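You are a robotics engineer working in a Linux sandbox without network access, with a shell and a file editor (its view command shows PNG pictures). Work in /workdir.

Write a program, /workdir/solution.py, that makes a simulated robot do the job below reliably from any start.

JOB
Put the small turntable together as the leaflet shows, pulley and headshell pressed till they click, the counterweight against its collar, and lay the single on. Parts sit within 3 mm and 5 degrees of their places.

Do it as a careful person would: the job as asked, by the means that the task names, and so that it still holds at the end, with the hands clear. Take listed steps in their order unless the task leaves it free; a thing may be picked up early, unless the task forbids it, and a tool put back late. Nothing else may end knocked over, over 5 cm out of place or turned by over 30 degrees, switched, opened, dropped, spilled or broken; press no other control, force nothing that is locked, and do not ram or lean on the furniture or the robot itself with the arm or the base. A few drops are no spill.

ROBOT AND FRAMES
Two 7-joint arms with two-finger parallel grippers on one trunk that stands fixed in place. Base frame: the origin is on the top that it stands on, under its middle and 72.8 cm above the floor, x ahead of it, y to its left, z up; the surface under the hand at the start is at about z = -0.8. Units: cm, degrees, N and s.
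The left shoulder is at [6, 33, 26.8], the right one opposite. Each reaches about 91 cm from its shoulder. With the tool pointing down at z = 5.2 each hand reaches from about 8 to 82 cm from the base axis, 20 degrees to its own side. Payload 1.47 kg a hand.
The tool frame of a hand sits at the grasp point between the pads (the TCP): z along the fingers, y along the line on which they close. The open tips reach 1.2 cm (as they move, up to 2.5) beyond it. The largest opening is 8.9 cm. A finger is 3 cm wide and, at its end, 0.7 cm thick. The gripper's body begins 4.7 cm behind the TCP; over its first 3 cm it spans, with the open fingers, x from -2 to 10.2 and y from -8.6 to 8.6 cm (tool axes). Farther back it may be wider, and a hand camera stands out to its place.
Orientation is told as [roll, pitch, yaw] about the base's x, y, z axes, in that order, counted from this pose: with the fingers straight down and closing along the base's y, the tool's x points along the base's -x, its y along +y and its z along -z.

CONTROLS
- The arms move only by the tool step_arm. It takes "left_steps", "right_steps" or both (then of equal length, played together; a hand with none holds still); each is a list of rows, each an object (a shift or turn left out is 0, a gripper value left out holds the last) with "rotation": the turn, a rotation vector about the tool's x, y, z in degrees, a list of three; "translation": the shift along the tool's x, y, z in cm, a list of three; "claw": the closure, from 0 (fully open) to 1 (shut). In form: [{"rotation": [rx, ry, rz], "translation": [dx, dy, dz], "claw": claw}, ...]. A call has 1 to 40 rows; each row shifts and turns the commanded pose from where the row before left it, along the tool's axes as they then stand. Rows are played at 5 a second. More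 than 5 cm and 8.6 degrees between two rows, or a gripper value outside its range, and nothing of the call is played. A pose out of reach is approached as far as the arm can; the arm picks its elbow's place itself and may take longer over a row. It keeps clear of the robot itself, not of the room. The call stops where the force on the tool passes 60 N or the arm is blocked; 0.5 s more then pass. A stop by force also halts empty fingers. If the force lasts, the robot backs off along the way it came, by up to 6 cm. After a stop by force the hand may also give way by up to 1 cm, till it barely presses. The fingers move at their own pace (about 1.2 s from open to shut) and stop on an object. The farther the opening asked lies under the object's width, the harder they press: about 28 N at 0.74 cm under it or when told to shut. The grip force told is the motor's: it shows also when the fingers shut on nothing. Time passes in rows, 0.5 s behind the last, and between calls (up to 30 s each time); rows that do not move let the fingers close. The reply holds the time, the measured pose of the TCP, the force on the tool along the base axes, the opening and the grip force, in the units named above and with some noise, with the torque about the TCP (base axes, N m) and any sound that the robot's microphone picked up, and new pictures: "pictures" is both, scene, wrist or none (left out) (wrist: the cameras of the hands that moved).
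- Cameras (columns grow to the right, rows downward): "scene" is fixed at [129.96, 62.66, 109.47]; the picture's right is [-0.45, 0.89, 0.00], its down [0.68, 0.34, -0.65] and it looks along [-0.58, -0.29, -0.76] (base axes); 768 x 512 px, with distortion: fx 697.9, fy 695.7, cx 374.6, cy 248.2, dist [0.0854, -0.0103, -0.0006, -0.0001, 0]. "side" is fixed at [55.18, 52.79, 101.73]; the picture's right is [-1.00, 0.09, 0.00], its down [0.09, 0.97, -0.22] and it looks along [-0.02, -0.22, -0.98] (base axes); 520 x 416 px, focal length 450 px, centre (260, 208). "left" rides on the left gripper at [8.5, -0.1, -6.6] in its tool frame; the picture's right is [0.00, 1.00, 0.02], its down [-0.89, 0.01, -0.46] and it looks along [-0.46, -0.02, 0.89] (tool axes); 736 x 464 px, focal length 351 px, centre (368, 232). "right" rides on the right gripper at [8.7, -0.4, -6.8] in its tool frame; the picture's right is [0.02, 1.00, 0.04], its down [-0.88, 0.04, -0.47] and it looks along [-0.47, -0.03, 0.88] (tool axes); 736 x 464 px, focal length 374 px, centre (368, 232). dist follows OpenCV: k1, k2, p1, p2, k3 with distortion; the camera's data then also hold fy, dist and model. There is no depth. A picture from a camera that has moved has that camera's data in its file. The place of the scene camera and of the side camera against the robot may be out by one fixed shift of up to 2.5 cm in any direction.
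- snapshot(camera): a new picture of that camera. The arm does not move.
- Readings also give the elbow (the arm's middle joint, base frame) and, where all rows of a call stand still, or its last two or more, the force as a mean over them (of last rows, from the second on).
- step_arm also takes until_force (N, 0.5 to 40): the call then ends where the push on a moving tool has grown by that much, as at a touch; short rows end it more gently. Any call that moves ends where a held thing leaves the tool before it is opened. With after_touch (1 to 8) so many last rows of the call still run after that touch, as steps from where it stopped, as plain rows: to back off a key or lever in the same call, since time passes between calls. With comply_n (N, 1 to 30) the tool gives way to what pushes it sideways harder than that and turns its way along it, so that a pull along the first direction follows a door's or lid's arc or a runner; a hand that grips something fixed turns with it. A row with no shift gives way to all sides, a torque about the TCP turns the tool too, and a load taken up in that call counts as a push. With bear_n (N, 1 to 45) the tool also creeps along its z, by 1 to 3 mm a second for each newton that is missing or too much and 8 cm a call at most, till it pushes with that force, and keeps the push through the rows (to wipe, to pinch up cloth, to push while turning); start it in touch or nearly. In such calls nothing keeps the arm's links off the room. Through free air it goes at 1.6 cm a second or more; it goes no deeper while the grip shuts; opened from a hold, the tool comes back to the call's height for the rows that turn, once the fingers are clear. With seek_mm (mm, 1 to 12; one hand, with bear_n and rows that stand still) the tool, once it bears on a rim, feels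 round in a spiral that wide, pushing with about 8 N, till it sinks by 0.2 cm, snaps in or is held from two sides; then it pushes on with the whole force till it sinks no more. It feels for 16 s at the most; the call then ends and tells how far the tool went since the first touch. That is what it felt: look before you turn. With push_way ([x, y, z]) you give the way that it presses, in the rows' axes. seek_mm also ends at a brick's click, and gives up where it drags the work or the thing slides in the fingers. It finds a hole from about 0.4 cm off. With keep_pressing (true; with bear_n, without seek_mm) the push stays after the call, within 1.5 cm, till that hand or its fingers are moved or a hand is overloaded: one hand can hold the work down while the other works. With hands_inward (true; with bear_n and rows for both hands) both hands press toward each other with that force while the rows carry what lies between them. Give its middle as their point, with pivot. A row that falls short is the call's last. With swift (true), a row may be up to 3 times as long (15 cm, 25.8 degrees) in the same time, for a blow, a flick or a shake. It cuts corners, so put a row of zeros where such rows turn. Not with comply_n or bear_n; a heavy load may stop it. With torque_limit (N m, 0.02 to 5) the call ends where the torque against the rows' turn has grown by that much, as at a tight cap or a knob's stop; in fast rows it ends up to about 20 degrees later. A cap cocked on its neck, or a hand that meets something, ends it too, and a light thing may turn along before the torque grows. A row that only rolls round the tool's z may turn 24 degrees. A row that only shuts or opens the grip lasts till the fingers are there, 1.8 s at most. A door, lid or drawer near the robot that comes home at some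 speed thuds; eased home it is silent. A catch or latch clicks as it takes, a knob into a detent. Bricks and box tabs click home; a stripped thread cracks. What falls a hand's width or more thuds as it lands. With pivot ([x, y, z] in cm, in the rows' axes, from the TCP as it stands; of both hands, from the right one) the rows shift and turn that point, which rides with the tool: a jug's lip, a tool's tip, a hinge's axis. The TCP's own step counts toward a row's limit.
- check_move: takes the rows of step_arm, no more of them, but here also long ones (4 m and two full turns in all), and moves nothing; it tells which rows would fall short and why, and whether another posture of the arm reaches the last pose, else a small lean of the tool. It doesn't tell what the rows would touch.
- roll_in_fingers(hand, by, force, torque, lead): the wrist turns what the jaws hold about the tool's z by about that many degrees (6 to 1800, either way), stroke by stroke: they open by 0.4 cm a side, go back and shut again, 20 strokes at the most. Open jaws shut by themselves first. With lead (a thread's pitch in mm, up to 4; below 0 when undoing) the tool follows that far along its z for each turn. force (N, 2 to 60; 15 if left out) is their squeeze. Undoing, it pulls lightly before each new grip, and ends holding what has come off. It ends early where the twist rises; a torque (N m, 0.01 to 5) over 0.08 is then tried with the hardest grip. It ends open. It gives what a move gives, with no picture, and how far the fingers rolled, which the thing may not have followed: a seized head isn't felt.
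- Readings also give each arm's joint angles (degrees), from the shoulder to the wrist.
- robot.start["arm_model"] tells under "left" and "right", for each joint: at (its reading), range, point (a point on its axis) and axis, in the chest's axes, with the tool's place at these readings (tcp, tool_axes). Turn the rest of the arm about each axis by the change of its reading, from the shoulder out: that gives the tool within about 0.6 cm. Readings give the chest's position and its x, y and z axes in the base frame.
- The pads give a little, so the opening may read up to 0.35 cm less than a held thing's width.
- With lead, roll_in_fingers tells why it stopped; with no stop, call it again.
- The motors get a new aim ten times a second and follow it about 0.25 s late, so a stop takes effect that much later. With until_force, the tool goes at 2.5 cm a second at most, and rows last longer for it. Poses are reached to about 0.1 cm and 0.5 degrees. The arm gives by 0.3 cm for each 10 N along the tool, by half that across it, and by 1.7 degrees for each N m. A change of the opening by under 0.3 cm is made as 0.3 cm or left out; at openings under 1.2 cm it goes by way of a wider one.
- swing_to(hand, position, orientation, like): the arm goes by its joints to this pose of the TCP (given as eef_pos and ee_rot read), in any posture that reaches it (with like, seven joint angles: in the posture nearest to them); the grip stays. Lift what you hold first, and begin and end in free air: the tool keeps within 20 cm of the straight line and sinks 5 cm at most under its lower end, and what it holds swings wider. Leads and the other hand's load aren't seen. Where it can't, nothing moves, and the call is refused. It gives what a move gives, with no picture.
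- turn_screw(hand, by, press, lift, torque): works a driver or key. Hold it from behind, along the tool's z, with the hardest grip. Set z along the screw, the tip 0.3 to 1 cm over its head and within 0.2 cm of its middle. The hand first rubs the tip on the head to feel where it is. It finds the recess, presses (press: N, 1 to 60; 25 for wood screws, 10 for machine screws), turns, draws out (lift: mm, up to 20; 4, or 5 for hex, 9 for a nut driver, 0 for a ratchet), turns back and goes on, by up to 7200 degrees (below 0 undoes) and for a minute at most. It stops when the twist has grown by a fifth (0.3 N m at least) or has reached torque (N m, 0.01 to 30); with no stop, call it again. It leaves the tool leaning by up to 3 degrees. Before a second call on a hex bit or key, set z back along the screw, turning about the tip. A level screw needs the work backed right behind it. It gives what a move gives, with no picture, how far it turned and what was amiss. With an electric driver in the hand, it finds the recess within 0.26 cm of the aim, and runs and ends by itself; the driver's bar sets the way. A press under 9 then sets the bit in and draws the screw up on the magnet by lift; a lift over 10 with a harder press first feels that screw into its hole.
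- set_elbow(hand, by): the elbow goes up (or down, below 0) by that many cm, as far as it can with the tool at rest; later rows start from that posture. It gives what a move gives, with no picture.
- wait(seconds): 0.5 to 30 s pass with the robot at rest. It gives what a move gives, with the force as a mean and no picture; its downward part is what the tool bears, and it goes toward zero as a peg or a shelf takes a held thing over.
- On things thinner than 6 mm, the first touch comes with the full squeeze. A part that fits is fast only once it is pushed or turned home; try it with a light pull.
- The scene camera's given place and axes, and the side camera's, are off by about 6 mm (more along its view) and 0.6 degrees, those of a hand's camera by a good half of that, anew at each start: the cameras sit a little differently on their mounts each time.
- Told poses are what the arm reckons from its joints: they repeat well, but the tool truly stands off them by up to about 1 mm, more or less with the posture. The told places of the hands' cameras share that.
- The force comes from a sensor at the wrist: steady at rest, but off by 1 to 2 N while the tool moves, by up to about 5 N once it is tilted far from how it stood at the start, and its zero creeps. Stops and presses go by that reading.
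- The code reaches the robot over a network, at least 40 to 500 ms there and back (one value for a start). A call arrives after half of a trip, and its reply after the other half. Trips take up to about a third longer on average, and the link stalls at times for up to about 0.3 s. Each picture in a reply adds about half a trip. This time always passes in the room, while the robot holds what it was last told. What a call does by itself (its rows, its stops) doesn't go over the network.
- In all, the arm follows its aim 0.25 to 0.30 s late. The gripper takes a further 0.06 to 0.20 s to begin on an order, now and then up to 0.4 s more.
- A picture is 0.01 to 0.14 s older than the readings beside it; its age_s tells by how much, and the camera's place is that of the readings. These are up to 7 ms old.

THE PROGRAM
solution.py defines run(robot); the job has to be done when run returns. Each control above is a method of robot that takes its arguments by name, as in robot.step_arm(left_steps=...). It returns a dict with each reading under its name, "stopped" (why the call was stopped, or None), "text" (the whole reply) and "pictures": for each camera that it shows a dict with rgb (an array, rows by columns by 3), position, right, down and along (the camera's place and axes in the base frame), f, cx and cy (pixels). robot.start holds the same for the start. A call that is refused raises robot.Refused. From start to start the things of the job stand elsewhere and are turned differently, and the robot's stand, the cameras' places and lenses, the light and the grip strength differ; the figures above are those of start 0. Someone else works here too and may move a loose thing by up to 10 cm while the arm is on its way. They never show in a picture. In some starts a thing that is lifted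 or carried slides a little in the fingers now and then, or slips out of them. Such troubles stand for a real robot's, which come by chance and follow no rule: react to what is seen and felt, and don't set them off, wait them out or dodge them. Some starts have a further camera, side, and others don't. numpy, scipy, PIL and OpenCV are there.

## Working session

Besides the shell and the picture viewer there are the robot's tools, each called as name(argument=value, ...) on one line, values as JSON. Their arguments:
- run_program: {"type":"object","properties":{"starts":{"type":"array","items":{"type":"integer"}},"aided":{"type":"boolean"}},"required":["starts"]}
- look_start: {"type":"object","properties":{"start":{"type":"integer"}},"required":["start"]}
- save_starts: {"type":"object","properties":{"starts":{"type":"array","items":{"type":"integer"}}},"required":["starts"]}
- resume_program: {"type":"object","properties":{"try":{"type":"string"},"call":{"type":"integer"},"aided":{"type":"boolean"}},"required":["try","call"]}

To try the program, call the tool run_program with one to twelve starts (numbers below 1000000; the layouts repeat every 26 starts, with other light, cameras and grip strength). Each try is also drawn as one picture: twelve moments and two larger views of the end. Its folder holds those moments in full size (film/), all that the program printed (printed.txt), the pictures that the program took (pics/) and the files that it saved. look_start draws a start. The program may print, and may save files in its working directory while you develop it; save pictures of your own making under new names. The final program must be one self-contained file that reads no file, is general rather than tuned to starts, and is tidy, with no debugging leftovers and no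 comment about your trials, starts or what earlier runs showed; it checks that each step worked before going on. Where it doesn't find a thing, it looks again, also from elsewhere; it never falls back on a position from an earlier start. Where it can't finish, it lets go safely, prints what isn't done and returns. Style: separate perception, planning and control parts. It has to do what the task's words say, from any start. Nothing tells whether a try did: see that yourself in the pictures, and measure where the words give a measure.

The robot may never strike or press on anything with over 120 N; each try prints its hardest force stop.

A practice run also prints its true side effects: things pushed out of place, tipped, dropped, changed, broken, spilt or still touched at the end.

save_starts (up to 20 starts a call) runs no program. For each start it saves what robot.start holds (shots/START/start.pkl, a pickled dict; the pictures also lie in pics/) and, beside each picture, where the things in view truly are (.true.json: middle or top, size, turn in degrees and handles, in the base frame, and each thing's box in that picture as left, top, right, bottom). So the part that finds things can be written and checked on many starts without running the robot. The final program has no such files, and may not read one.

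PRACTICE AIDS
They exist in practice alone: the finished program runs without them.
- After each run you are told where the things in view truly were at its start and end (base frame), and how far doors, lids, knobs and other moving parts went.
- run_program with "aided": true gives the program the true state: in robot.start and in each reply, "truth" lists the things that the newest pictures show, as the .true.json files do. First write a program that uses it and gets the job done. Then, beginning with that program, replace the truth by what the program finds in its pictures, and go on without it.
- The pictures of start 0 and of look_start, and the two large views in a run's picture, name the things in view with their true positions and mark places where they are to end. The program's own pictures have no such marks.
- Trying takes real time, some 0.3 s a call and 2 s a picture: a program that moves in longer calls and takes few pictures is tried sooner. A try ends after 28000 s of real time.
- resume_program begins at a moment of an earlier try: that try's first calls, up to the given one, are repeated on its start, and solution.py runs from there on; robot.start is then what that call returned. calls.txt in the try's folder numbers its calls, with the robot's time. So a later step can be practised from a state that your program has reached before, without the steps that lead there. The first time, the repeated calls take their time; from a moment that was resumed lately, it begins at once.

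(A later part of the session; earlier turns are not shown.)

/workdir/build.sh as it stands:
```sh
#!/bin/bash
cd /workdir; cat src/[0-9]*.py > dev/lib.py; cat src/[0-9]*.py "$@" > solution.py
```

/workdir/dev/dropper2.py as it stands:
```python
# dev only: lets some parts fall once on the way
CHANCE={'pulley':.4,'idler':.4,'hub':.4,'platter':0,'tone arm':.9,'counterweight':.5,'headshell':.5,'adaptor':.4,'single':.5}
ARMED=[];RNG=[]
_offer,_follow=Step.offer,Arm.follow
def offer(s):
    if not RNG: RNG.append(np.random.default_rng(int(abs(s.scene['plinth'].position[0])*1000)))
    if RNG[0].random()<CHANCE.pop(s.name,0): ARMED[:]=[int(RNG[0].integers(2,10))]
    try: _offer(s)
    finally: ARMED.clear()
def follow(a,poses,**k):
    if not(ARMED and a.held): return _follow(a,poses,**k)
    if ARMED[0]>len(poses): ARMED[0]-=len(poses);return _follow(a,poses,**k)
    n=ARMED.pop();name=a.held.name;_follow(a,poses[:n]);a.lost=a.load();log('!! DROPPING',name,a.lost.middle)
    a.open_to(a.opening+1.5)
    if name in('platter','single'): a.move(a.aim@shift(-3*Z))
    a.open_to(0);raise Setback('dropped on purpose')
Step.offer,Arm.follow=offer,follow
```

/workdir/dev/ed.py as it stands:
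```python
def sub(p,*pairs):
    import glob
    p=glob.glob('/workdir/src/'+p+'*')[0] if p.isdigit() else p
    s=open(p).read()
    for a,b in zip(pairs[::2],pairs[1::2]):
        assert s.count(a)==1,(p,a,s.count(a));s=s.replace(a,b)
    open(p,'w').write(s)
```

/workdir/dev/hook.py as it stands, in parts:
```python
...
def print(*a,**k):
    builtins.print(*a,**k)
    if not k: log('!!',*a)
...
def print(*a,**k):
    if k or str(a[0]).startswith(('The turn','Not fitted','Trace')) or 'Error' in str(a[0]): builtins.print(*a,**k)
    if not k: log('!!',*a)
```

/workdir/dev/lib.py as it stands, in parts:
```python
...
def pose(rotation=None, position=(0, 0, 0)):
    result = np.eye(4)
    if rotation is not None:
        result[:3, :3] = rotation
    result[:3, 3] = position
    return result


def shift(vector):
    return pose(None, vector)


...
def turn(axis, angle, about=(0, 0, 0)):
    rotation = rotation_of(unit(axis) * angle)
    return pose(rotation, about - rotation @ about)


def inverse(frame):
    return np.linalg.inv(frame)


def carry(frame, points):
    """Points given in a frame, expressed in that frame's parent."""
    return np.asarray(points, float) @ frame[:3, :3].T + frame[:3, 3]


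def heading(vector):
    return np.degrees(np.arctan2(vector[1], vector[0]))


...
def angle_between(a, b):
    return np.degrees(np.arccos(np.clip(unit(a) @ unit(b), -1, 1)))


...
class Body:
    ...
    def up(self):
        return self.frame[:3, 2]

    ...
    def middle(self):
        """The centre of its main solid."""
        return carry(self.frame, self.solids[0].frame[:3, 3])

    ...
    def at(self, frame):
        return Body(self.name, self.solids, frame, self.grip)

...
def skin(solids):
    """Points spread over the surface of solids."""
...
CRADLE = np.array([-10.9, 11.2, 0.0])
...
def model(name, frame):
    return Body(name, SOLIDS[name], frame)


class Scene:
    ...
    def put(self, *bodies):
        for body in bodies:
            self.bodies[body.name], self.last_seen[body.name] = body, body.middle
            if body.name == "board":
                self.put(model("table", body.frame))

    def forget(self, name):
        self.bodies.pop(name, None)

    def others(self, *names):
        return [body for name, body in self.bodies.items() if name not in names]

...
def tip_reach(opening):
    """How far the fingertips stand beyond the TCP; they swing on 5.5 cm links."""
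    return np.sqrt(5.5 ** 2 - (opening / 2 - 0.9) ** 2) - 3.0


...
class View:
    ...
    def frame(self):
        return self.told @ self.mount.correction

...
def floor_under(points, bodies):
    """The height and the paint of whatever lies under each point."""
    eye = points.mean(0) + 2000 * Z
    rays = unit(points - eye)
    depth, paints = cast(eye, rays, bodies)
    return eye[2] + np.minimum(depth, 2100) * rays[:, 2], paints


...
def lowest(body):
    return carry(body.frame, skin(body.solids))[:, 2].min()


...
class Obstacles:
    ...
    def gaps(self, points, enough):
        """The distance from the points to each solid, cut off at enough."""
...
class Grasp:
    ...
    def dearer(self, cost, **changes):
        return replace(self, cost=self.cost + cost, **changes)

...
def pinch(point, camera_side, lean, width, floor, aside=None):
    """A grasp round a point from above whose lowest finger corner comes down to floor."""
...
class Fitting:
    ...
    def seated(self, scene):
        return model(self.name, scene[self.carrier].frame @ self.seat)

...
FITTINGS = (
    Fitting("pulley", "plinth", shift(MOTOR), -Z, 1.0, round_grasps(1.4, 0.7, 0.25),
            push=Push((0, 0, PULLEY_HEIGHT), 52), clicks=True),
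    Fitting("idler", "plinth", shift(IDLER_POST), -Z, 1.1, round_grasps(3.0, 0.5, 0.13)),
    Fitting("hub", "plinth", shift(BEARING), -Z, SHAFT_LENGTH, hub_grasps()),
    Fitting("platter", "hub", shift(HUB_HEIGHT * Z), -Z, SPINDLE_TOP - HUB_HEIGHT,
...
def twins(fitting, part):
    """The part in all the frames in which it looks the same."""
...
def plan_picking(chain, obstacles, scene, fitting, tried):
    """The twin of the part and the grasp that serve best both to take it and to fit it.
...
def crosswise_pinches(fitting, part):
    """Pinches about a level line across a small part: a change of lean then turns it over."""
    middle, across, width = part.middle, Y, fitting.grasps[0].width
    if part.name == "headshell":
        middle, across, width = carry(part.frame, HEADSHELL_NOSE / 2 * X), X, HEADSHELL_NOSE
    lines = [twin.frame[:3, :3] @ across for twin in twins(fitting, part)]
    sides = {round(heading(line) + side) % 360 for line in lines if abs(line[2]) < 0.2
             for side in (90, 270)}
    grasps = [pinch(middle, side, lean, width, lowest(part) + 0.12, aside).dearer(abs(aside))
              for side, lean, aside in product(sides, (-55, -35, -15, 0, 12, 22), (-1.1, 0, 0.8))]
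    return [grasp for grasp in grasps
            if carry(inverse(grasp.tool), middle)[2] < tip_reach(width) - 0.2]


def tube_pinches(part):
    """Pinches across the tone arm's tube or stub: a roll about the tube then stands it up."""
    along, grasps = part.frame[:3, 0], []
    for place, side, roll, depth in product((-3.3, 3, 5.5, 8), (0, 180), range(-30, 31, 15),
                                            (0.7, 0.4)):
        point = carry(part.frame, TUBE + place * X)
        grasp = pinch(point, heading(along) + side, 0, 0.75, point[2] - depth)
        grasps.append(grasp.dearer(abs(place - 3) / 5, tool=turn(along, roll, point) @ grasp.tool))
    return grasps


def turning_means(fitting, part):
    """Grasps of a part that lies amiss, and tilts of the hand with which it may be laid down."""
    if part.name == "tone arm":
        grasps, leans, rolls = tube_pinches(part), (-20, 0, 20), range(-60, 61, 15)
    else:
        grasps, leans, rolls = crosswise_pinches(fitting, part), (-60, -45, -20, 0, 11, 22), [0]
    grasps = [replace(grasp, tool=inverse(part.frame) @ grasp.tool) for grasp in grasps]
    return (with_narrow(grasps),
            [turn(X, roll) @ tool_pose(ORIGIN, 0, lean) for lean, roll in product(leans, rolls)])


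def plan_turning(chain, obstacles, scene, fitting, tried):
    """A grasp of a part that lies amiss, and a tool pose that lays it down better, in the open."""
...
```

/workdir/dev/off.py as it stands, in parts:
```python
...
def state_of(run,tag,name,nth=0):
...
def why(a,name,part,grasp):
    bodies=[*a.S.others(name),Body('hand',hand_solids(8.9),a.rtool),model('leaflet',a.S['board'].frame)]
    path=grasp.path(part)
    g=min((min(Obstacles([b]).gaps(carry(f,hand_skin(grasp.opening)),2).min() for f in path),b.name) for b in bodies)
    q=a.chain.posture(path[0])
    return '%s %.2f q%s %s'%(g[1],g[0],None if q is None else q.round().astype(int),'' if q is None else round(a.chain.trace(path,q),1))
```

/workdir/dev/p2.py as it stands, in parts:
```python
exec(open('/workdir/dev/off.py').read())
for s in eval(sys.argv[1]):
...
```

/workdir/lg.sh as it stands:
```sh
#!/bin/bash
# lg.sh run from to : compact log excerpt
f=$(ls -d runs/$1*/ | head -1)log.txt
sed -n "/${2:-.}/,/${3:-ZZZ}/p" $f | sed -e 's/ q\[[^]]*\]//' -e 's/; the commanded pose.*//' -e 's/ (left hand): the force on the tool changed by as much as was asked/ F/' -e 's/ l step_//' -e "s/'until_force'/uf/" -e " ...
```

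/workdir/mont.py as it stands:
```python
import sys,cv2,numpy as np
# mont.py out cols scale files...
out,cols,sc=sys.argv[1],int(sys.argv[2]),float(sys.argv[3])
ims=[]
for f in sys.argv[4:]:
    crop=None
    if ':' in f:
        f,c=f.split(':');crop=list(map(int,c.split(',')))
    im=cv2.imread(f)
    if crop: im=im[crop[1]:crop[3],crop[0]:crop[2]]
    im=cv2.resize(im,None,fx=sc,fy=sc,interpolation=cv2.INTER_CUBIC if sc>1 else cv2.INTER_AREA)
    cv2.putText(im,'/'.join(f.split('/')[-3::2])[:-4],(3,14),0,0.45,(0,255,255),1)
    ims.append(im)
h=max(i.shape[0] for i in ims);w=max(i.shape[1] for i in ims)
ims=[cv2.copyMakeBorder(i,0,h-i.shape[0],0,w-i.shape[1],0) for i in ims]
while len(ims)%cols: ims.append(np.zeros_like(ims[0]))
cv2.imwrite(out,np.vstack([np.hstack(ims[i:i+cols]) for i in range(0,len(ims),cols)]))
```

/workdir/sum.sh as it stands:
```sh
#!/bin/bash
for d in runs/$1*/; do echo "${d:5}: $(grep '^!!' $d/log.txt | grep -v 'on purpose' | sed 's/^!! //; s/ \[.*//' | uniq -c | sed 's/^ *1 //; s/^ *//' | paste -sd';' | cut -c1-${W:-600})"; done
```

View /tmp/m.png

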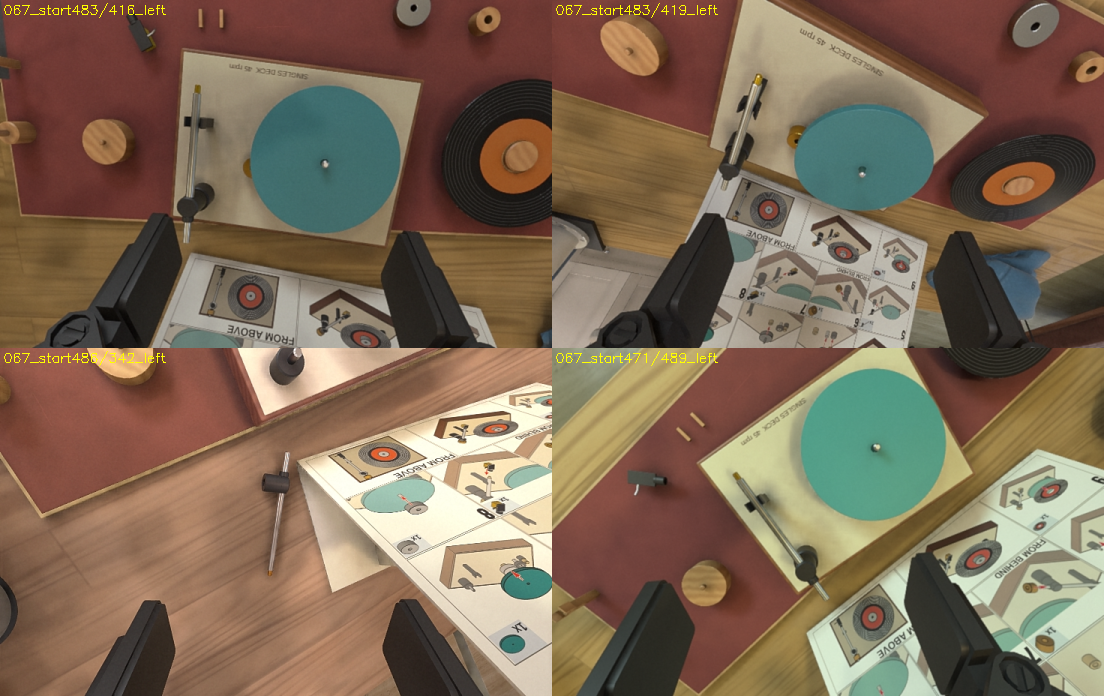

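```bash
cd /workdir && cat runs/0{48,52,57,58,60,62,68}*/printed.txt | grep -v "^The turn" | sort | uniq -c | sort -rn | head -20; echo; grep -h -B1 "left the tool" runs/*/log.txt | grep -v '^--$' | sed -e 's/ q\[[^]]*\]//; s/ r\[[^]]*\]//; s/ F\[[^]]*\]//; s/(left hand).*//; s/ l step_//' | cut -c1-90 | paste - - | sort -u | cut -c1-170 | head -50
```

```text
      9 tone arm: it will not lie right
      8 headshell: it is not where it was
      5 pulley: it is not where it was
      4 idler: it is not where it was
      4 counterweight: it slipped out of the fingers
      3 hub: it slipped out of the fingers
      2 pulley: it slipped out of the fingers
      2 headshell: it slipped out of the fingers
      2 counterweight: it is not where it was
      1 tone arm: it slipped out of the fingers
      1 single: it slipped out of the fingers
      1 platter: it did not go on
      1 idler: it slipped out of the fingers
      1 hub: it is not where it was
      1 headshell: the fingers missed it
      1 headshell: it is not to be seen in its seat
      1 headshell: it does not sit
      1 headshell: it did not go on
      1 adaptor: it is not where it was
      1 Not fitted: tone arm, counterweight, headshell, adaptor, single.

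  #102 169.2 3  p[78.09,25.46,3.65] w5.15 	  #103 170.7 7  p[78.21,25.37,7.25] w2.56 stopped in row 6 
  #423 768.4 3  p[85.26,37.83,2.49] w3.58 	  #424 770.0 7  p[85.31,37.75,5.86] w0.35 stopped in row 6 
  ~ adaptor [63.7, 36.9, 0.7] -> [62.8, 36.8, 0.7] -26.0 0	  #103 189.0 13  p[64.74,33.84,10.26] w1.61 stopped in row 6 
  ~ adaptor [69.2, 29.0, 5.2] -> [67.5, 26.8, 1.2] 135.0 0	  #272 497.1 16  p[66.09,25.32,16.87] w0.0 heard: thud | stopped in row 9 
  ~ counterweight [40.5, 36.1, 5.8] -> [43.2, 32.6, 1.4] -179.0 0	  #182 350.3 35  p[43.66,31.17,17.89] w0.0 heard: thud | stopped in row 9 
  ~ counterweight [43.7, 39.4, 1.2] -> [43.6, 39.0, 1.2] 178.0 90	  #60 406.9 7  p[43.77,38.77,7.3] w0.0 stopped in row 7 
  ~ counterweight [46.9, 16.0, 8.8] -> [46.8, 18.0, 5.0] -8.0 0	  #358 799.5 17  p[48.62,21.44,15.47] w0.0 stopped in row 6 
  ~ counterweight [47.9, 26.5, 5.4] -> [47.0, 28.9, 1.1] 77.0 0	  #247 395.3 12  p[46.59,11.94,17.35] w0.0 stopped in row 8 
  ~ counterweight [57.0, 26.7, 22.7] -> [27.1, 41.2, -67.1] 104.0 59	  #315 674.6 14  p[61.03,28.12,12.56] w0.0 heard: thud, thud | stopped in row 12 
  ~ headshell [39.1, 25.4, 1.3] -> [39.3, 25.1, 1.3] -142.0 90	  #200 325.7 7  p[40.07,25.21,6.99] w0.0 stopped in row 7 
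  ~ hub [45.8, 40.4, 5.7] -> [46.1, 40.2, 1.7] 105.0 0	  #108 205.1 15  p[46.17,38.35,16.31] w2.53 stopped in row 6 
  ~ hub [45.9, 40.4, 5.7] -> [52.5, 26.1, 6.5] 31.0 35	  #151 246.1 13  p[54.17,21.97,17.45] w2.44 stopped in row 13 
  ~ hub [60.6, 8.4, 11.3] -> [55.9, 1.8, 6.7] 21.0 138	  #128 213.9 15  p[58.51,8.3,14.95] w2.38 stopped in row 9 
  ~ hub [82.5, 22.5, 3.0] -> [82.2, 24.2, 2.7] -25.0 35	  #109 180.0 7  p[82.92,22.58,7.88] w3.21 stopped in row 7 
  ~ platter [35.5, 12.4, 3.9] -> [36.3, 5.6, 2.1] 126.0 15	  #39 79.0 7  p[35.27,19.62,9.87] w0.0 stopped in row 7 
  ~ platter [58.1, 14.1, 10.2] -> [57.9, 13.8, 8.1] 118.0 0	  #295 506.9 40 {'until_force': 4} p[54.0,22.81,9.6] w0.0 stopped in row 23 
  ~ pulley [47.6, 31.4, 5.0] -> [47.0, 29.1, 1.0] 112.0 87	  #37 87.0 8  p[52.13,23.95,10.72] w0.0 stopped in row 4 
  ~ pulley [47.8, 36.3, 5.1] -> [49.5, 33.2, 1.1] -115.0 0	  #55 107.5 8  p[53.6,26.23,12.09] w0.0 stopped in row 5 
  ~ pulley [53.3, 25.9, 1.0] -> [52.9, 26.4, 1.0] -39.0 0	  #38 71.3 7  p[53.4,26.01,6.41] w0.0 stopped in row 7 
  ~ pulley [60.7, 33.0, 4.2] -> [59.8, 25.5, 1.1] -130.0 180	  #40 85.0 24  p[60.25,22.64,20.57] w0.0 heard: thud | stopped in row 13 
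  ~ single [34.2, 19.0, 4.3] -> [33.5, 17.8, 4.6] -76.0 7	  #102 163.9 1  p[31.02,15.37,6.24] w4.47 stopped in row 1 
  ~ single [84.7, 17.9, 13.0] -> [82.2, 20.0, 2.9] 172.0 18	  #356 713.2 10  p[71.98,27.58,17.16] w0.0 stopped in row 5 
  ~ tone arm [17.0, 22.3, 8.5] -> [19.4, 21.1, 1.4] -177.0 101	  #159 260.5 11  p[26.36,15.67,13.33] w0.0 stopped in row 4 
  ~ tone arm [17.8, 19.3, 8.4] -> [38.3, 8.9, 1.2] -164.0 101	  #165 289.4 11  p[45.11,5.25,19.22] w0.0 heard: thud | stopped in row 10 
  ~ tone arm [18.1, 19.2, 8.4] -> [20.4, 17.5, 1.2] -176.0 101	  #172 303.9 10  p[28.1,12.04,13.47] w0.0 stopped in row 5 
  ~ tone arm [19.6, 26.7, 8.1] -> [27.4, 24.0, 0.9] -175.0 101	  #161 300.2 9  p[34.42,20.32,19.38] w0.0 stopped in row 6 
  ~ tone arm [21.8, 22.9, 8.1] -> [27.9, 15.7, 0.9] -69.0 94	  #303 529.6 5  p[35.22,13.92,15.07] w0.0 stopped in row 5 
  ~ tone arm [21.9, 19.2, 8.7] -> [28.0, 15.0, 1.4] -169.0 101	  #162 290.6 10  p[35.69,11.26,17.03] w0.0 stopped in row 6 
  ~ tone arm [22.1, 22.6, 8.3] -> [25.7, 23.1, 1.6] 3.0 91	  #161 314.9 9  p[27.55,20.43,11.08] w0.0 stopped in row 4 
```

```bash
cd /workdir && cat > /tmp/mc2.py <<'E'
exec(open('/workdir/dev/off.py').read())
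import collections
rng=np.random.default_rng(int(sys.argv[1]));N=int(sys.argv[2]);name=sys.argv[3]
f=[x for x in FITTINGS if x.name==name][0]
A=[]
for r in('067_start491','065_start470','065_start481','067_start475','067_start477','067_start488'):
    a=state_of(r,'take',name,0);a.V=None;a.home=a.S[name].middle;A.append(a)
res=collections.Counter();n=0;bad=[]
while n<N:
    k=rng.integers(len(A));a=A[k];B=a.S['board'].frame
    kind=str(rng.choice(['flat','flat','roll'] if name!='headshell' else ['flat','roll','down']))
    R={'flat':pose(),'roll':turn(X,90),'down':turn(X,160)}[kind]
    s=min(rng.exponential(0.15),0.8);spot=a.home+s*(f.seated(a.S).middle-a.home)+rng.normal(size=3)*2.2
    a.S.forget(name);z=floor_under(np.array([spot]),a.S.others())[0][0]
    p=model(name,turn(Z,rng.uniform(0,360))@R);p=p.at(shift((*(spot-p.middle)[:2],z-lowest(p)))@p.frame)
    a.S.put(p);O=a.obst(name);h=z-B[2,3]
    if O.gaps(carry(shift(.1*Z)@p.frame,skin(p.solids)),1).min()<0.02 or not (abs(h)<.1 or abs(h-4.2)<.3 or abs(h+.9)<.1): continue
    n+=1;t=time.time()
    pl=plan_picking(a.chain,O,a.S,f,[])
    r='pick' if pl else 'turn' if plan_turning(a.chain,O,a.S,f,[]) else 'none'
    res[kind,'deck' if h>3 else 'board',r]+=1
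    if r=='none': bad.append((k,p.frame));print(kind,carry(inverse(a.S['plinth'].frame),p.middle).round(1),(carry(inverse(B),p.middle)-CRADLE).round(1),flush=True)
print(sorted(res.items()));pickle.dump(bad,open(f'/tmp/bad_{name}.pkl','wb'))
E
(timeout 550 python3 /tmp/mc2.py 1 90 counterweight > /tmp/o1 2>&1 &  timeout 550 python3 /tmp/mc2.py 2 70 pulley > /tmp/o2 2>&1; wait); cat /tmp/o1; echo; cat /tmp/o2
```

```text
roll [7.  5.  5.4] [  3.1 -18.9   5.4]
roll [  8.7 -12.1   1.1] [ 1.  -2.8  1.2]
roll [  8.2 -11.9   1.2] [ 0.2 -6.4  1.2]

roll [  7.1 -11.    0.7] [ 2.5 -3.9  0.7]
roll [  6.9 -20.7  -0.2] [ 7.1  5.3 -0.2]
roll [ -5.5 -22.3  -0.3] [15.   5.3 -0.2]
[(('flat', 'board', 'pick'), 44), (('flat', 'deck', 'pick'), 5), (('roll', 'board', 'none'), 3), (('roll', 'board', 'turn'), 15), (('roll', 'deck', 'pick'), 1), (('roll', 'deck', 'turn'), 2)]
```

```bash
cd /workdir && grep -n "class Rod" -A22 src/10_solids.py | head -34; grep -n "def is_round" -A4 src/10_solids.py; cat > /tmp/e.py <<'E'
exec(open('/workdir/dev/ed.py').read())
sub('47','''    lines = [twin.frame[:3, :3] @ across for twin in twins(fitting, part)]
    sides = {round(heading(line) + side) % 360 for line in lines if abs(line[2]) < 0.2
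             for side in (90, 270)}
    grasps = [pinch(middle, side, lean, width, lowest(part) + 0.12, aside).dearer(abs(aside))
              for side, lean, aside in product(sides, (-55, -35, -15, 0, 12, 22), (-1.1, 0, 0.8))]
    return [grasp for grasp in grasps
            if carry(inverse(grasp.tool), middle)[2] < tip_reach(width) - 0.2]
''','''    spans = [(twin.frame[:3, :3] @ across, width) for twin in twins(fitting, part)]
    if part.name not in ("headshell", "hub"):
        spans.append((part.up, 2 * part.solids[0].half[2]))
    ways = {(round(heading(line) + side) % 360, span) for line, span in spans
            if abs(line[2]) < 0.2 for side in (90, 270)}
    grasps = [pinch(middle, side, lean, span, lowest(part) + 0.12, aside).dearer(abs(aside))
              for side, span in ways
              for lean, aside in product((-55, -35, -15, 0, 12, 22), (-1.1, 0, 0.8))]
    return [grasp for grasp in grasps
            if carry(inverse(grasp.tool), middle)[2] < tip_reach(grasp.width) - 0.2]
''')
E
python3 /tmp/e.py; cat src/[0-9]*.py > dev/lib.py; (timeout 560 python3 /tmp/mc2.py 1 60 counterweight > /tmp/o1 2>&1 &  timeout 560 python3 /tmp/mc2.py 2 70 pulley > /tmp/o2 2>&1; wait); cat /tmp/o1; echo; cat /tmp/o2
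```

```text
70:class Rod(Solid):
71-    def __init__(self, base, axis, span, radius, paint, bevel=0.04, traced=True):
72-        frame = shift(base + np.mean(span) * axis) @ aligning(Z, axis)
73-        super().__init__(frame, (radius, radius, (span[1] - span[0]) / 2), paint, bevel, traced)
74-        self.radius = radius
75-        angles = self._spread(np.pi * radius) / radius
76-        if radius > 0.5:
77-            angles = np.r_[angles, angles + np.pi / len(angles)]
78-        out = np.tile(np.c_[np.cos(angles), np.sin(angles), 0 * angles], (2, 1))
79-        cap = np.repeat([Z, -Z], len(angles), axis=0)
80-        self.rim, self.face_a, self.face_b = (out + cap) * (self.half - bevel), out, cap
81-
82-    def outline(self, eye):
83-        points, normals, weights = super().outline(eye)
84-        away = np.hypot(*eye[:2])
85-        if away <= self.radius or self.half[2] < 0.1:
86-            return points, normals, weights
87-        spread = np.degrees(np.arccos(self.radius / away))
88-        heights = self._spread(self.half[2] - self.bevel)
89-        sides = np.repeat([toward(heading(eye) + s * spread) for s in (-1, 1)], len(heights), 0)
90-        flanks = sides * self.radius + np.outer(np.tile(heights, 2), Z)
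91-        return np.r_[points, flanks], np.r_[normals, sides], np.r_[weights, np.ones(len(sides))]
92-
153:    def is_round(self):
154-        """Whether it looks the same however it is spun about its z."""
155-        return all(isinstance(solid, Rod) and np.abs(solid.frame[:2, 2:]).max() < 1e-6
156-                   for solid in self.solids)
157-
roll [  8.7 -12.1   1.1] [ 1.  -2.8  1.2]
[(('flat', 'board', 'turn'), 24), (('flat', 'deck', 'turn'), 12), (('roll', 'board', 'none'), 1), (('roll', 'board', 'pick'), 13), (('roll', 'board', 'turn'), 2), (('roll', 'deck', 'pick'), 7), (('roll', 'deck', 'turn'), 1)]

roll [  7.1 -11.    0.7] [ 2.5 -3.9  0.7]
[(('flat', 'board', 'pick'), 44), (('flat', 'deck', 'pick'), 5), (('roll', 'board', 'none'), 1), (('roll', 'board', 'turn'), 17), (('roll', 'deck', 'pick'), 1), (('roll', 'deck', 'turn'), 2)]
```

```bash
cd /workdir; sed -i "s/^CHANCE=.*/CHANCE={'pulley':.7,'idler':.3,'hub':.4,'platter':.35,'tone arm':.8,'counterweight':1,'headshell':.8,'adaptor':.4,'single':.6}/; s/integers(2,10)/integers(1,5)/" dev/dropper2.py && ./build.sh dev/dbg.py dev/dropper2.py dev/hook.py
```

```text
(no output)
```

run_program(starts=[495,498,502,505,508,511,516], aided=true)

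```text
start 495: the program ran to its end; ended at 1072 s after 564 calls; force stops 0; side effects: none; picture: runs/069_start495/film.png
truly, at the start (base frame, cm): turntable plinth middle [54.4, 13.3, 5.2], turned -170.0 degrees; idler wheel middle [26.5, 29.2, 0.8], turned 129.0 degrees; platter hub middle [78.4, 32.3, 2.9], turned 0.0 degrees; teal platter middle [30.1, 14.4, 3.0], turned 53.0 degrees; tone arm middle [18.1, 19.2, 4.4], turned 180.0 degrees; counterweight middle [43.5, 29.3, 1.5], turned 180.0 degrees; centre adaptor middle [56.2, 29.6, 1.0], turned 62.0 degrees; vinyl single middle [80.1, 14.1, 2.9], turned 169.0 degrees; motor pulley middle [47.6, 31.4, 1.0], turned -2.0 degrees; headshell middle [33.1, 28.2, 1.4], turned 24.0 degrees; leaflet middle [50.4, -13.3, 12.7], turned 171.0 degrees; red work board middle [54.3, 18.0, 2.7], turned 180.0 degrees
truly, at the end (base frame, cm): turntable plinth middle [54.4, 13.2, 5.2], turned -170.0 degrees; platter hub middle [57.9, 13.8, 7.1], turned -5.0 degrees; teal platter middle [57.9, 13.8, 8.1], turned 106.0 degrees; tone arm middle [45.5, 9.4, 8.6], turned -170.0 degrees; counterweight middle [46.5, 3.1, 9.5], turned 10.0 degrees; centre adaptor middle [57.9, 13.8, 9.3], turned 148.0 degrees; vinyl single middle [57.9, 13.9, 8.7], turned 160.0 degrees; motor pulley middle [62.4, 18.4, 6.6], turned 26.0 degrees; headshell middle [43.2, 18.5, 9.4], turned -170.0 degrees; red work board middle [54.4, 18.0, 2.7], turned 180.0 degrees; leaflet middle [50.4, -13.3, 12.7], turned 171.0 degrees
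The turntable is put together.

start 498: the program ran to its end; ended at 1411 s after 745 calls; force stops 0; side effects: none; picture: runs/069_start498/film.png
truly, at the start (base frame, cm): turntable plinth middle [56.7, 17.8, 5.4], turned -169.0 degrees; idler wheel middle [74.4, 38.0, 1.0], turned 31.0 degrees; platter hub middle [81.9, 37.3, 3.1], turned 143.0 degrees; teal platter middle [34.4, 15.8, 3.2], turned 117.0 degrees; tone arm middle [21.9, 19.2, 4.6], turned -173.0 degrees; counterweight middle [45.9, 32.3, 1.7], turned -173.0 degrees; centre adaptor middle [67.9, 35.2, 1.2], turned -29.0 degrees; vinyl single middle [84.1, 21.4, 3.1], turned 29.0 degrees; motor pulley middle [61.0, 37.3, 1.2], turned -143.0 degrees; headshell middle [37.5, 32.7, 1.6], turned 55.0 degrees; leaflet middle [62.3, -9.3, 12.9], turned -167.0 degrees; red work board middle [58.0, 22.4, 2.9], turned -173.0 degrees
truly, at the end (base frame, cm): turntable plinth middle [56.5, 17.6, 5.4], turned -170.0 degrees; idler wheel middle [62.9, 21.2, 6.9], turned -65.0 degrees; platter hub middle [60.0, 18.2, 7.3], turned 170.0 degrees; teal platter middle [60.0, 18.2, 8.3], turned 121.0 degrees; tone arm middle [47.6, 13.8, 8.8], turned -170.0 degrees; counterweight middle [48.6, 7.5, 9.7], turned 10.0 degrees; centre adaptor middle [60.0, 18.2, 9.5], turned -44.0 degrees; vinyl single middle [60.0, 18.3, 8.9], turned -31.0 degrees; motor pulley middle [64.5, 22.8, 6.8], turned -105.0 degrees; headshell middle [45.3, 22.8, 9.6], turned -170.0 degrees; red work board middle [58.0, 22.4, 2.9], turned -173.0 degrees; leaflet middle [62.3, -9.3, 12.9], turned -167.0 degrees
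The turntable is put together.

start 502: the program ran to its end; ended at 537 s after 283 calls; force stops 0; side effects: none; picture: runs/069_start502/film.png
truly, at the start (base frame, cm): turntable plinth middle [57.3, 9.9, 5.4], turned -170.0 degrees; idler wheel middle [33.1, 24.1, 1.0], turned -85.0 degrees; platter hub middle [78.0, 25.5, 3.1], turned 168.0 degrees; teal platter middle [34.2, 11.4, 3.2], turned -95.0 degrees; tone arm middle [22.7, 17.3, 4.5], turned 175.0 degrees; counterweight middle [48.0, 27.4, 1.6], turned 103.0 degrees; centre adaptor middle [55.3, 25.5, 1.2], turned -75.0 degrees; vinyl single middle [84.0, 6.7, 3.0], turned 1.0 degrees; motor pulley middle [53.4, 31.4, 0.3], turned 143.0 degrees; headshell middle [39.0, 27.1, 1.5], turned 143.0 degrees; leaflet middle [56.1, -18.8, 12.8], turned 176.0 degrees; red work board middle [58.6, 12.9, 2.8], turned 175.0 degrees
truly, at the end (base frame, cm): turntable plinth middle [57.3, 9.9, 5.4], turned -170.0 degrees; idler wheel middle [63.7, 13.4, 6.9], turned -150.0 degrees; platter hub middle [80.3, 29.0, 2.2], turned -172.0 degrees; teal platter middle [34.2, 11.4, 3.2], turned -95.0 degrees; tone arm middle [22.7, 17.3, 4.5], turned 175.0 degrees; counterweight middle [48.0, 27.3, 1.6], turned 103.0 degrees; centre adaptor middle [55.3, 25.5, 1.2], turned -75.0 degrees; vinyl single middle [84.0, 6.7, 3.0], turned 1.0 degrees; motor pulley middle [65.4, 15.0, 6.8], turned 18.0 degrees; headshell middle [39.0, 27.1, 1.5], turned 143.0 degrees; red work board middle [58.6, 12.9, 2.8], turned 175.0 degrees; leaflet middle [56.1, -18.8, 12.8], turned 176.0 degrees
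Not fitted: hub, platter, tone arm, counterweight, headshell, adaptor, single.

start 505: the program ran to its end; ended at 1017 s after 494 calls; force stops 0; side effects: none; picture: runs/069_start505/film.png
truly, at the start (base frame, cm): turntable plinth middle [54.2, 10.8, 5.5], turned 177.0 degrees; idler wheel middle [54.6, 33.7, 0.2], turned 145.0 degrees; platter hub middle [85.7, 26.4, 3.2], turned -175.0 degrees; teal platter middle [30.8, 13.2, 3.3], turned -76.0 degrees; tone arm middle [19.2, 19.0, 4.6], turned 175.0 degrees; counterweight middle [45.2, 27.1, 1.7], turned 175.0 degrees; centre adaptor middle [63.0, 26.1, 1.3], turned -25.0 degrees; vinyl single middle [80.6, 9.2, 3.1], turned 157.0 degrees; motor pulley middle [59.2, 25.9, 1.3], turned 37.0 degrees; headshell middle [36.2, 30.1, 1.6], turned -82.0 degrees; leaflet middle [43.8, -14.6, 12.9], turned 169.0 degrees; red work board middle [55.2, 15.1, 2.9], turned 175.0 degrees
truly, at the end (base frame, cm): turntable plinth middle [54.1, 10.8, 5.5], turned 178.0 degrees; idler wheel middle [61.1, 12.9, 7.0], turned -162.0 degrees; platter hub middle [57.6, 10.7, 7.4], turned -141.0 degrees; teal platter middle [57.6, 10.7, 8.4], turned -81.0 degrees; tone arm middle [44.6, 9.0, 8.8], turned 177.0 degrees; counterweight middle [44.3, 2.6, 9.7], turned 177.0 degrees; centre adaptor middle [57.6, 10.7, 9.6], turned -30.0 degrees; vinyl single middle [57.7, 10.8, 8.9], turned 103.0 degrees; headshell middle [44.3, 18.3, 9.6], turned 177.0 degrees; red work board middle [55.2, 15.1, 2.9], turned 175.0 degrees; leaflet middle [43.8, -14.6, 12.9], turned 169.0 degrees
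truly, parts that move: white player clock key slides from 0 (shut) to 3 (open) mm: -0 at the start, -0 to -0 on the way, -0 at the end; clock reset key slides from 0 (shut) to 3 (open) mm: -0 at the start, -0 to -0 on the way, -0 at the end; black player clock key slides from 0 (shut) to 3 (open) mm: -0 at the start, -0 to -0 on the way, -0 at the end
The turntable is put together.

start 508: the program ran to its end; ended at 968 s after 449 calls; force stops 0; side effects: none; picture: runs/069_start508/film.png
truly, at the start (base frame, cm): turntable plinth middle [55.7, 13.3, 5.1], turned 174.0 degrees; idler wheel middle [58.4, 32.2, 0.7], turned 49.0 degrees; platter hub middle [76.5, 29.3, 2.8], turned 117.0 degrees; teal platter middle [33.4, 17.5, 2.9], turned 118.0 degrees; tone arm middle [22.0, 23.5, 4.3], turned 174.0 degrees; counterweight middle [48.1, 31.1, 1.4], turned 174.0 degrees; centre adaptor middle [66.5, 29.3, 0.9], turned -128.0 degrees; vinyl single middle [83.2, 12.6, 2.8], turned -179.0 degrees; motor pulley middle [53.1, 29.4, 0.9], turned 69.0 degrees; headshell middle [39.3, 29.9, 1.3], turned 86.0 degrees; leaflet middle [49.6, -13.2, 12.6], turned -178.0 degrees; red work board middle [57.9, 18.9, 2.6], turned 174.0 degrees
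truly, at the end (base frame, cm): turntable plinth middle [55.5, 13.5, 5.1], turned 174.0 degrees; idler wheel middle [62.6, 15.2, 6.6], turned 71.0 degrees; platter hub middle [59.0, 13.2, 7.0], turned 132.0 degrees; teal platter middle [59.0, 13.2, 8.0], turned -124.0 degrees; tone arm middle [45.8, 12.2, 8.5], turned 174.0 degrees; counterweight middle [15.0, 31.4, 0.5], turned 171.0 degrees; centre adaptor middle [66.3, 29.4, 0.9], turned -128.0 degrees; vinyl single middle [83.0, 12.7, 2.8], turned -179.0 degrees; motor pulley middle [64.6, 16.3, 6.5], turned 125.0 degrees; headshell middle [36.0, 28.9, 1.3], turned 138.0 degrees; red work board middle [57.7, 19.0, 2.6], turned 174.0 degrees; leaflet middle [49.6, -13.2, 12.6], turned -178.0 degrees
Not fitted: counterweight, headshell, adaptor, single.

start 511: the program ran to its end; ended at 604 s after 306 calls; force stops 0; side effects: none; picture: runs/069_start511/film.png
truly, at the start (base frame, cm): turntable plinth middle [55.4, 18.5, 4.8], turned -171.0 degrees; idler wheel middle [53.5, 34.2, 0.4], turned 136.0 degrees; platter hub middle [80.5, 34.5, 2.5], turned 8.0 degrees; teal platter middle [30.3, 15.3, 2.6], turned 86.0 degrees; tone arm middle [18.0, 19.4, 4.0], turned -176.0 degrees; counterweight middle [42.6, 31.1, 1.1], turned -176.0 degrees; centre adaptor middle [68.5, 33.3, 0.6], turned -84.0 degrees; vinyl single middle [80.2, 18.4, 2.5], turned 10.0 degrees; motor pulley middle [47.0, 30.0, 0.6], turned -177.0 degrees; headshell middle [33.3, 31.1, 1.0], turned -47.0 degrees; leaflet middle [47.8, -10.9, 12.3], turned -178.0 degrees; red work board middle [54.2, 20.6, 2.3], turned -176.0 degrees
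truly, at the end (base frame, cm): turntable plinth middle [55.3, 18.4, 4.8], turned -171.0 degrees; idler wheel middle [61.8, 21.9, 6.3], turned 173.0 degrees; platter hub middle [58.8, 19.0, 6.7], turned 21.0 degrees; teal platter middle [58.8, 19.0, 7.7], turned 84.0 degrees; tone arm middle [46.3, 14.8, 8.2], turned -171.0 degrees; counterweight middle [43.5, 27.9, 0.7], turned -156.0 degrees; centre adaptor middle [68.5, 33.3, 0.6], turned -84.0 degrees; vinyl single middle [80.2, 18.4, 2.5], turned 10.0 degrees; motor pulley middle [63.4, 23.5, 6.2], turned 108.0 degrees; headshell middle [33.3, 31.1, 1.0], turned -47.0 degrees; red work board middle [54.2, 20.6, 2.3], turned -176.0 degrees; leaflet middle [47.8, -10.9, 12.3], turned -178.0 degrees
Not fitted: counterweight, headshell, adaptor, single.

start 516: the program ran to its end; ended at 381 s after 185 calls; force stops 0; side effects: deck hub was dropped, not set down; picture: runs/069_start516/film.png
truly, at the start (base frame, cm): turntable plinth middle [54.8, 14.5, 4.9], turned 175.0 degrees; idler wheel middle [45.7, 36.8, -0.4], turned 74.0 degrees; platter hub middle [79.3, 31.7, 2.6], turned 46.0 degrees; teal platter middle [31.9, 16.1, 2.7], turned -83.0 degrees; tone arm middle [20.2, 21.6, 4.1], turned 177.0 degrees; counterweight middle [46.0, 30.3, 1.2], turned 177.0 degrees; centre adaptor middle [72.4, 26.2, 0.7], turned 71.0 degrees; vinyl single middle [81.8, 13.1, 2.6], turned -3.0 degrees; motor pulley middle [58.2, 28.3, 0.7], turned -75.0 degrees; headshell middle [38.9, 29.3, 1.1], turned 160.0 degrees; leaflet middle [54.5, -12.5, 12.4], turned 176.0 degrees; red work board middle [56.3, 18.4, 2.3], turned 177.0 degrees
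truly, at the end (base frame, cm): turntable plinth middle [54.8, 14.5, 4.9], turned 175.0 degrees; idler wheel middle [61.9, 16.3, 6.4], turned 10.0 degrees; platter hub middle [78.7, 34.4, 1.7], turned 6.0 degrees; teal platter middle [31.9, 16.1, 2.7], turned -83.0 degrees; tone arm middle [20.2, 21.6, 4.1], turned 177.0 degrees; counterweight middle [46.0, 30.2, 1.2], turned 177.0 degrees; centre adaptor middle [72.4, 26.2, 0.7], turned 71.0 degrees; vinyl single middle [81.8, 13.1, 2.6], turned -3.0 degrees; motor pulley middle [63.8, 17.4, 6.3], turned -46.0 degrees; headshell middle [38.9, 29.3, 1.1], turned 160.0 degrees; red work board middle [56.3, 18.4, 2.3], turned 177.0 degrees; leaflet middle [54.5, -12.5, 12.4], turned 176.0 degrees
Not fitted: hub, platter, tone arm, counterweight, headshell, adaptor, single.
```

```bash
cd /workdir; W=900 ./sum.sh 069 | sed 's/DROPPING /D:/g'; for r in 502 516; do grep "~ hub" runs/069_start$r/log.txt | cut -c1-100 | tail -6; done; f(){ ls runs/069_start$1/pics/*left.png | tail -$2 | head -1; }; python3 mont.py /tmp/m.png 2 0.7 $(f 502 5) $(f 516 5) $(f 508 5) $(f 511 5)
```

```text
069_start495/: D:hub;D:counterweight;counterweight: it slipped out of the fingers;D:adaptor;D:single;single: it slipped out of the fingers;The turntable is put together.
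069_start498/: D:pulley;D:idler;D:tone arm;D:counterweight;6 counterweight: the fingers met something;counterweight: it slipped out of the fingers;D:headshell;headshell: there is no way on;The turntable is put together.
069_start502/: D:pulley;pulley: it lies the other way round;D:idler;D:hub;8 hub: there is no way to grasp it;Not fitted: hub, platter, tone arm, counterweight, headshell, adaptor, single.
069_start505/: D:pulley;idler: it slipped out of the fingers;D:tone arm;D:counterweight;D:headshell;The turntable is put together.
069_start508/: D:pulley;D:platter;D:counterweight;8 counterweight: there is no way to grasp it;Not fitted: counterweight, headshell, adaptor, single.
069_start511/: D:pulley;pulley: it is not where it was;D:counterweight;8 counterweight: there is no way to grasp it;Not fitted: counterweight, headshell, adaptor, single.
069_start516/: D:hub;8 hub: there is no way to grasp it;Not fitted: hub, platter, tone arm, counterweight, headshell, adaptor, single.
  ~ hub [78.0, 25.5, 3.1] -> [78.0, 25.5, 7.0] 168.0 0
  ~ hub [78.0, 25.5, 7.0] -> [78.0, 25.5, 11.0] 168.0 0
  ~ hub [78.0, 25.5, 11.0] -> [79.6, 28.9, 2.2] -172.0 90
  ~ hub [79.6, 28.9, 2.2] -> [80.3, 29.0, 2.2] -172.0 90
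  ~ hub [79.3, 31.5, 2.6] -> [79.4, 31.5, 6.6] 46.0 1
  ~ hub [79.4, 31.5, 6.6] -> [79.3, 31.5, 10.4] 46.0 1
  ~ hub [79.3, 31.5, 10.4] -> [78.9, 34.1, 1.8] 11.0 84
  ~ hub [78.9, 34.1, 1.8] -> [78.7, 34.4, 1.7] 6.0 90
```

View /tmp/m.png

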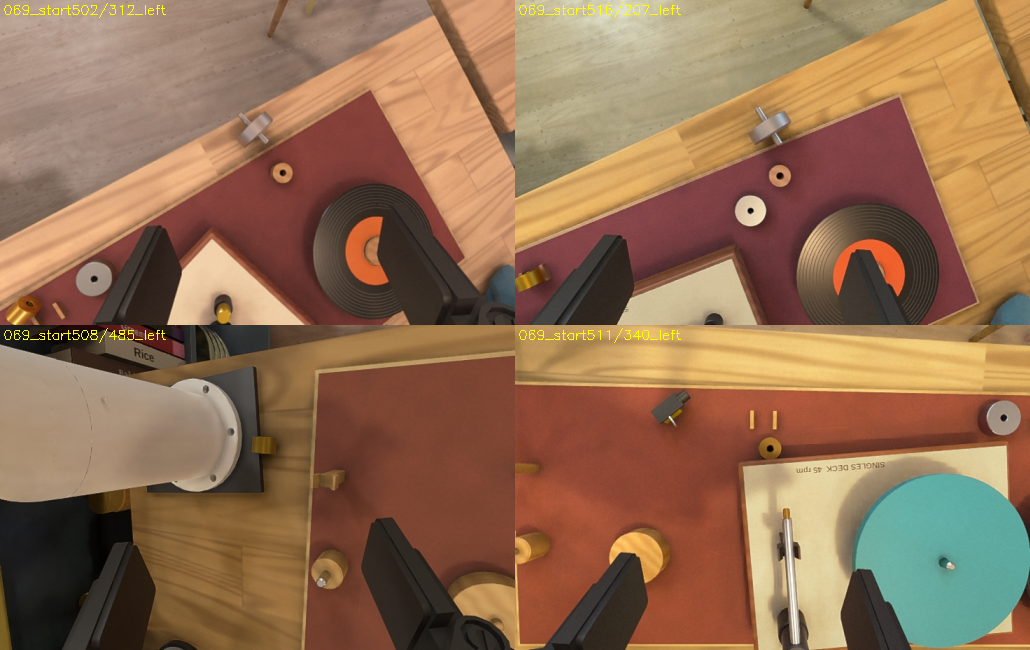

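```bash
cd /workdir && cat > /tmp/e.py <<'E'
exec(open('/workdir/dev/ed.py').read())
sub('47','''def tube_pinches(part):
''','''def with_displaced(grasps, part):
    """The grasps, and the same rolled round a part that lies on its rim, else higher up on it."""
    moves = []
    if part.is_round and abs(part.up[2]) < 0.9:
        moves = [turn(part.up, roll, part.middle) for roll in (-40, -20, 20, 40)]
    elif part.is_round and part.solids[0].half[2] > 0.6:
        moves = [shift(0.55 * Z)]
    return [*grasps, *(grasp.dearer(2, tool=move @ grasp.tool)
                       for grasp, move in product(grasps, moves))]


def tube_pinches(part):
''','''        grasps, leans, rolls = crosswise_pinches(fitting, part), (-60, -45, -20, 0, 11, 22), [0]
''','''        grasps = with_displaced(crosswise_pinches(fitting, part), part)
        leans, rolls = (-60, -45, -20, 0, 11, 22), [0]
''')
E
python3 /tmp/e.py; cat src/[0-9]*.py > dev/lib.py; cat > /tmp/a4.py <<'E'
exec(open('/workdir/dev/off.py').read())
for r,name in (('069_start502','hub'),('069_start516','hub'),('069_start511','counterweight'),('069_start508','counterweight'),('067_start475','counterweight'),('067_start483','counterweight'),('069_start498','counterweight')):
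  f=[x for x in FITTINGS if x.name==name][0]
  for n in (1,2):
    a=state_of(r,'take',name,n);p=a.S[name];t=time.time();O=a.obst(name)
    pl=plan_turning(a.chain,O,a.S,f,[])
    print(r,n,p.middle.round(1),p.up.round(2),pl and ('c%.1f'%pl[0].cost,why(a,name,p,pl[0]),'-> up %.0f'%angle_between((pl[1]@inverse(pl[0].tool))[:3,2],Z)),'%.0fs'%(time.time()-t),flush=True)
E
python3 /tmp/a4.py; W=150 ./lg.sh 069_start498 "DROPPING counterw" "attempt 3 counterw" | grep "~\|uf\|track_part\|!!"
```

```text
069_start502 1 [80.3 28.7  2.1] [-0.16  0.99 -0.  ] ('c6.5', 'table -0.00 q[ -12   64    0   62   67   64 -141] 0.0', '-> up 13') 2s
069_start502 2 [80.3 28.7  2.1] [-0.15  0.99 -0.  ] ('c6.5', 'table -0.02 q[ -12   65    0   60   66   65 -141] 0.0', '-> up 13') 2s
069_start516 1 [78.7 34.1  1.6] [-0.12  0.99 -0.  ] None 3s
069_start516 2 [78.8 34.1  1.6] [-0.11  0.99 -0.  ] None 3s
069_start511 1 [43.4 27.9  0.7] [-0.  0.  1.] ('c3.1', 'board 0.20 q[  6   1   0 148   0  31 106] 0.3', '-> up 60') 5s
069_start511 2 [43.4 27.8  0.7] [-0.  0.  1.] ('c3.1', 'board 0.20 q[  6   1   0 148   0  31  97] 0.3', '-> up 60') 5s
069_start508 1 [14.9 31.4  0.4] [ 0.16  0.99 -0.  ] ('c3.0', 'table 0.04 q[ 10 -21   0 173   0  61   0] 0.9', '-> up 90') 2s
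069_start508 2 [14.9 31.4  0.5] [0.15 0.99 0.  ] ('c3.0', 'table 0.07 q[ 10 -22   0 173   0  61   0] 0.9', '-> up 90') 2s
067_start475 1 [47.1 29.8  0.8] [-0. -0.  1.] ('c3.1', 'board 0.21 q[  3   7   0 141   0  33  84] 0.1', '-> up 60') 4s
067_start475 2 [47.1 29.7  0.8] [0. 0. 1.] ('c3.1', 'board 0.21 q[  3   7   0 140   0  33  85] 0.1', '-> up 60') 5s
067_start483 1 [47.1 15.9  5. ] [0. 0. 1.] None 8s
067_start483 2 [47.1 16.   5.1] [ 0. -0.  1.] None 8s
069_start498 1 [35.7 31.1  1.7] [-0.16  0.99  0.  ] ('c1.3', 'board 0.14 q[  2  -2   0 149   3  45   8] 0.0', '-> up 90') 2s
!! DROPPING counterweight [45.82 32.22 13.6 ]
  ~ counterweight [45.8, 32.2, 13.7] -> [35.8, 31.0, 1.7] -170.0 90
  ~ headshell [37.5, 32.7, 1.6] -> [34.2, 32.8, 1.6] 6.0 90
!! counterweight: dropped on purpose
track_part: counterweight [35.74 31.07  1.67] tilt 90.0 yaw 9.3 ERR [-0.06 -0.03 -0.03] (tilt 90 yaw -170.0) 
track_part: counterweight [35.74 31.08  1.68] tilt 90.0 yaw 9.6 ERR [-0.06 -0.02 -0.02] (tilt 90 yaw -170.0) 
  #305 556.5 10 {uf: 7} p[37.11,31.29,3.39] r[-0.2,-12.0,-170.6] F[0.3,-0.4,0.1] w2.79 
  ~ counterweight [35.9, 31.0, 1.7] -> [35.8, 31.0, 5.7] -172.0 87
  ~ headshell [34.2, 32.6, 1.6] -> [34.2, 32.6, 5.5] 4.0 83
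  ~ counterweight [35.8, 31.0, 5.7] -> [52.7, 32.7, 4.0] 179.0 87
  ~ headshell [34.2, 32.6, 5.5] -> [51.4, 34.5, 3.7] -6.0 82
  ~ counterweight [52.7, 32.7, 4.0] -> [52.8, 32.6, 1.7] 179.0 88
  ~ headshell [51.4, 34.5, 3.7] -> [51.4, 34.5, 1.6] -2.0 88
  #310 571.0 20 {uf: 3} p[54.21,32.78,3.42] r[-0.1,-11.2,-179.9] F[0.8,-0.7,1.4] w1.96 stopped in row 11 F
track_part: counterweight [52.69 32.67  1.67] tilt 90.0 yaw -179.6 ERR [-0.11 -0.03 -0.03] (tilt 90 yaw -179.0) 
track_part: counterweight [52.7  32.67  1.69] tilt 90.0 yaw -179.4 ERR [-0.1  -0.03 -0.01] (tilt 90 yaw -179.0) 
  #328 610.2 10 {uf: 7} p[54.17,32.64,3.33] r[0.1,-12.1,-179.4] F[0.7,-0.1,0.3] w2.79 
  ~ counterweight [52.8, 32.5, 1.8] -> [52.7, 32.5, 5.7] 180.0 87
  ~ headshell [51.3, 34.4, 1.6] -> [51.3, 34.4, 5.5] -5.0 83
  ~ counterweight [52.7, 32.5, 5.7] -> [36.8, 30.9, 4.0] 179.0 87
  ~ headshell [51.3, 34.4, 5.5] -> [35.5, 32.8, 3.5] -7.0 84
  ~ counterweight [36.8, 30.9, 4.0] -> [36.8, 30.9, 2.3] 179.0 88
  ~ headshell [35.5, 32.8, 3.5] -> [35.5, 32.8, 1.9] -5.0 85
  #333 624.2 21 {uf: 3} p[37.86,31.01,4.17] r[0.0,0.1,-179.9] F[0.4,-0.1,-0.6] w2.0 stopped in row 9 F
  ~ counterweight [36.8, 30.9, 2.3] -> [37.4, 30.9, 1.7] -178.0 90
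  ~ headshell [35.5, 32.8, 1.9] -> [35.7, 32.8, 1.6] -1.0 90
track_part: counterweight [37.35 30.85  1.68] tilt 90.0 yaw -178.2 ERR [-0.05 -0.05 -0.02] (tilt 90 yaw -178.0) 
track_part: counterweight [37.36 30.85  1.68] tilt 90.0 yaw -178.0 ERR [-0.04 -0.05 -0.02] (tilt 90 yaw -178.0) 
  #353 655.5 10 {uf: 7} p[37.46,30.43,4.84] r[0.1,-14.9,-88.2] F[0.7,-1.0,2.0] w3.61 stopped in row 9 F
!! counterweight: the fingers met something
  #354 658.4 11 {uf: 15} p[37.33,31.22,8.72] r[0.1,-14.9,-88.2] F[0.3,-0.6,-0.3] w3.61 
track_part: counterweight [37.5  30.78  1.67] tilt 90.0 yaw -176.6 ERR [-0.1  -0.02 -0.03] (tilt 90 yaw -177.0) 
track_part: counterweight [37.5  30.78  1.66] tilt 90.0 yaw -176.4 ERR [-0.1  -0.02 -0.04] (tilt 90 yaw -177.0) 
  #374 694.3 10 {uf: 7} p[37.53,30.39,4.86] r[0.0,-15.0,-86.4] F[0.1,-0.2,1.0] w3.63 stopped in row 9 F
!! counterweight: the fingers met somethingbash: 30521 Killed                     python3 /tmp/a4.py
```

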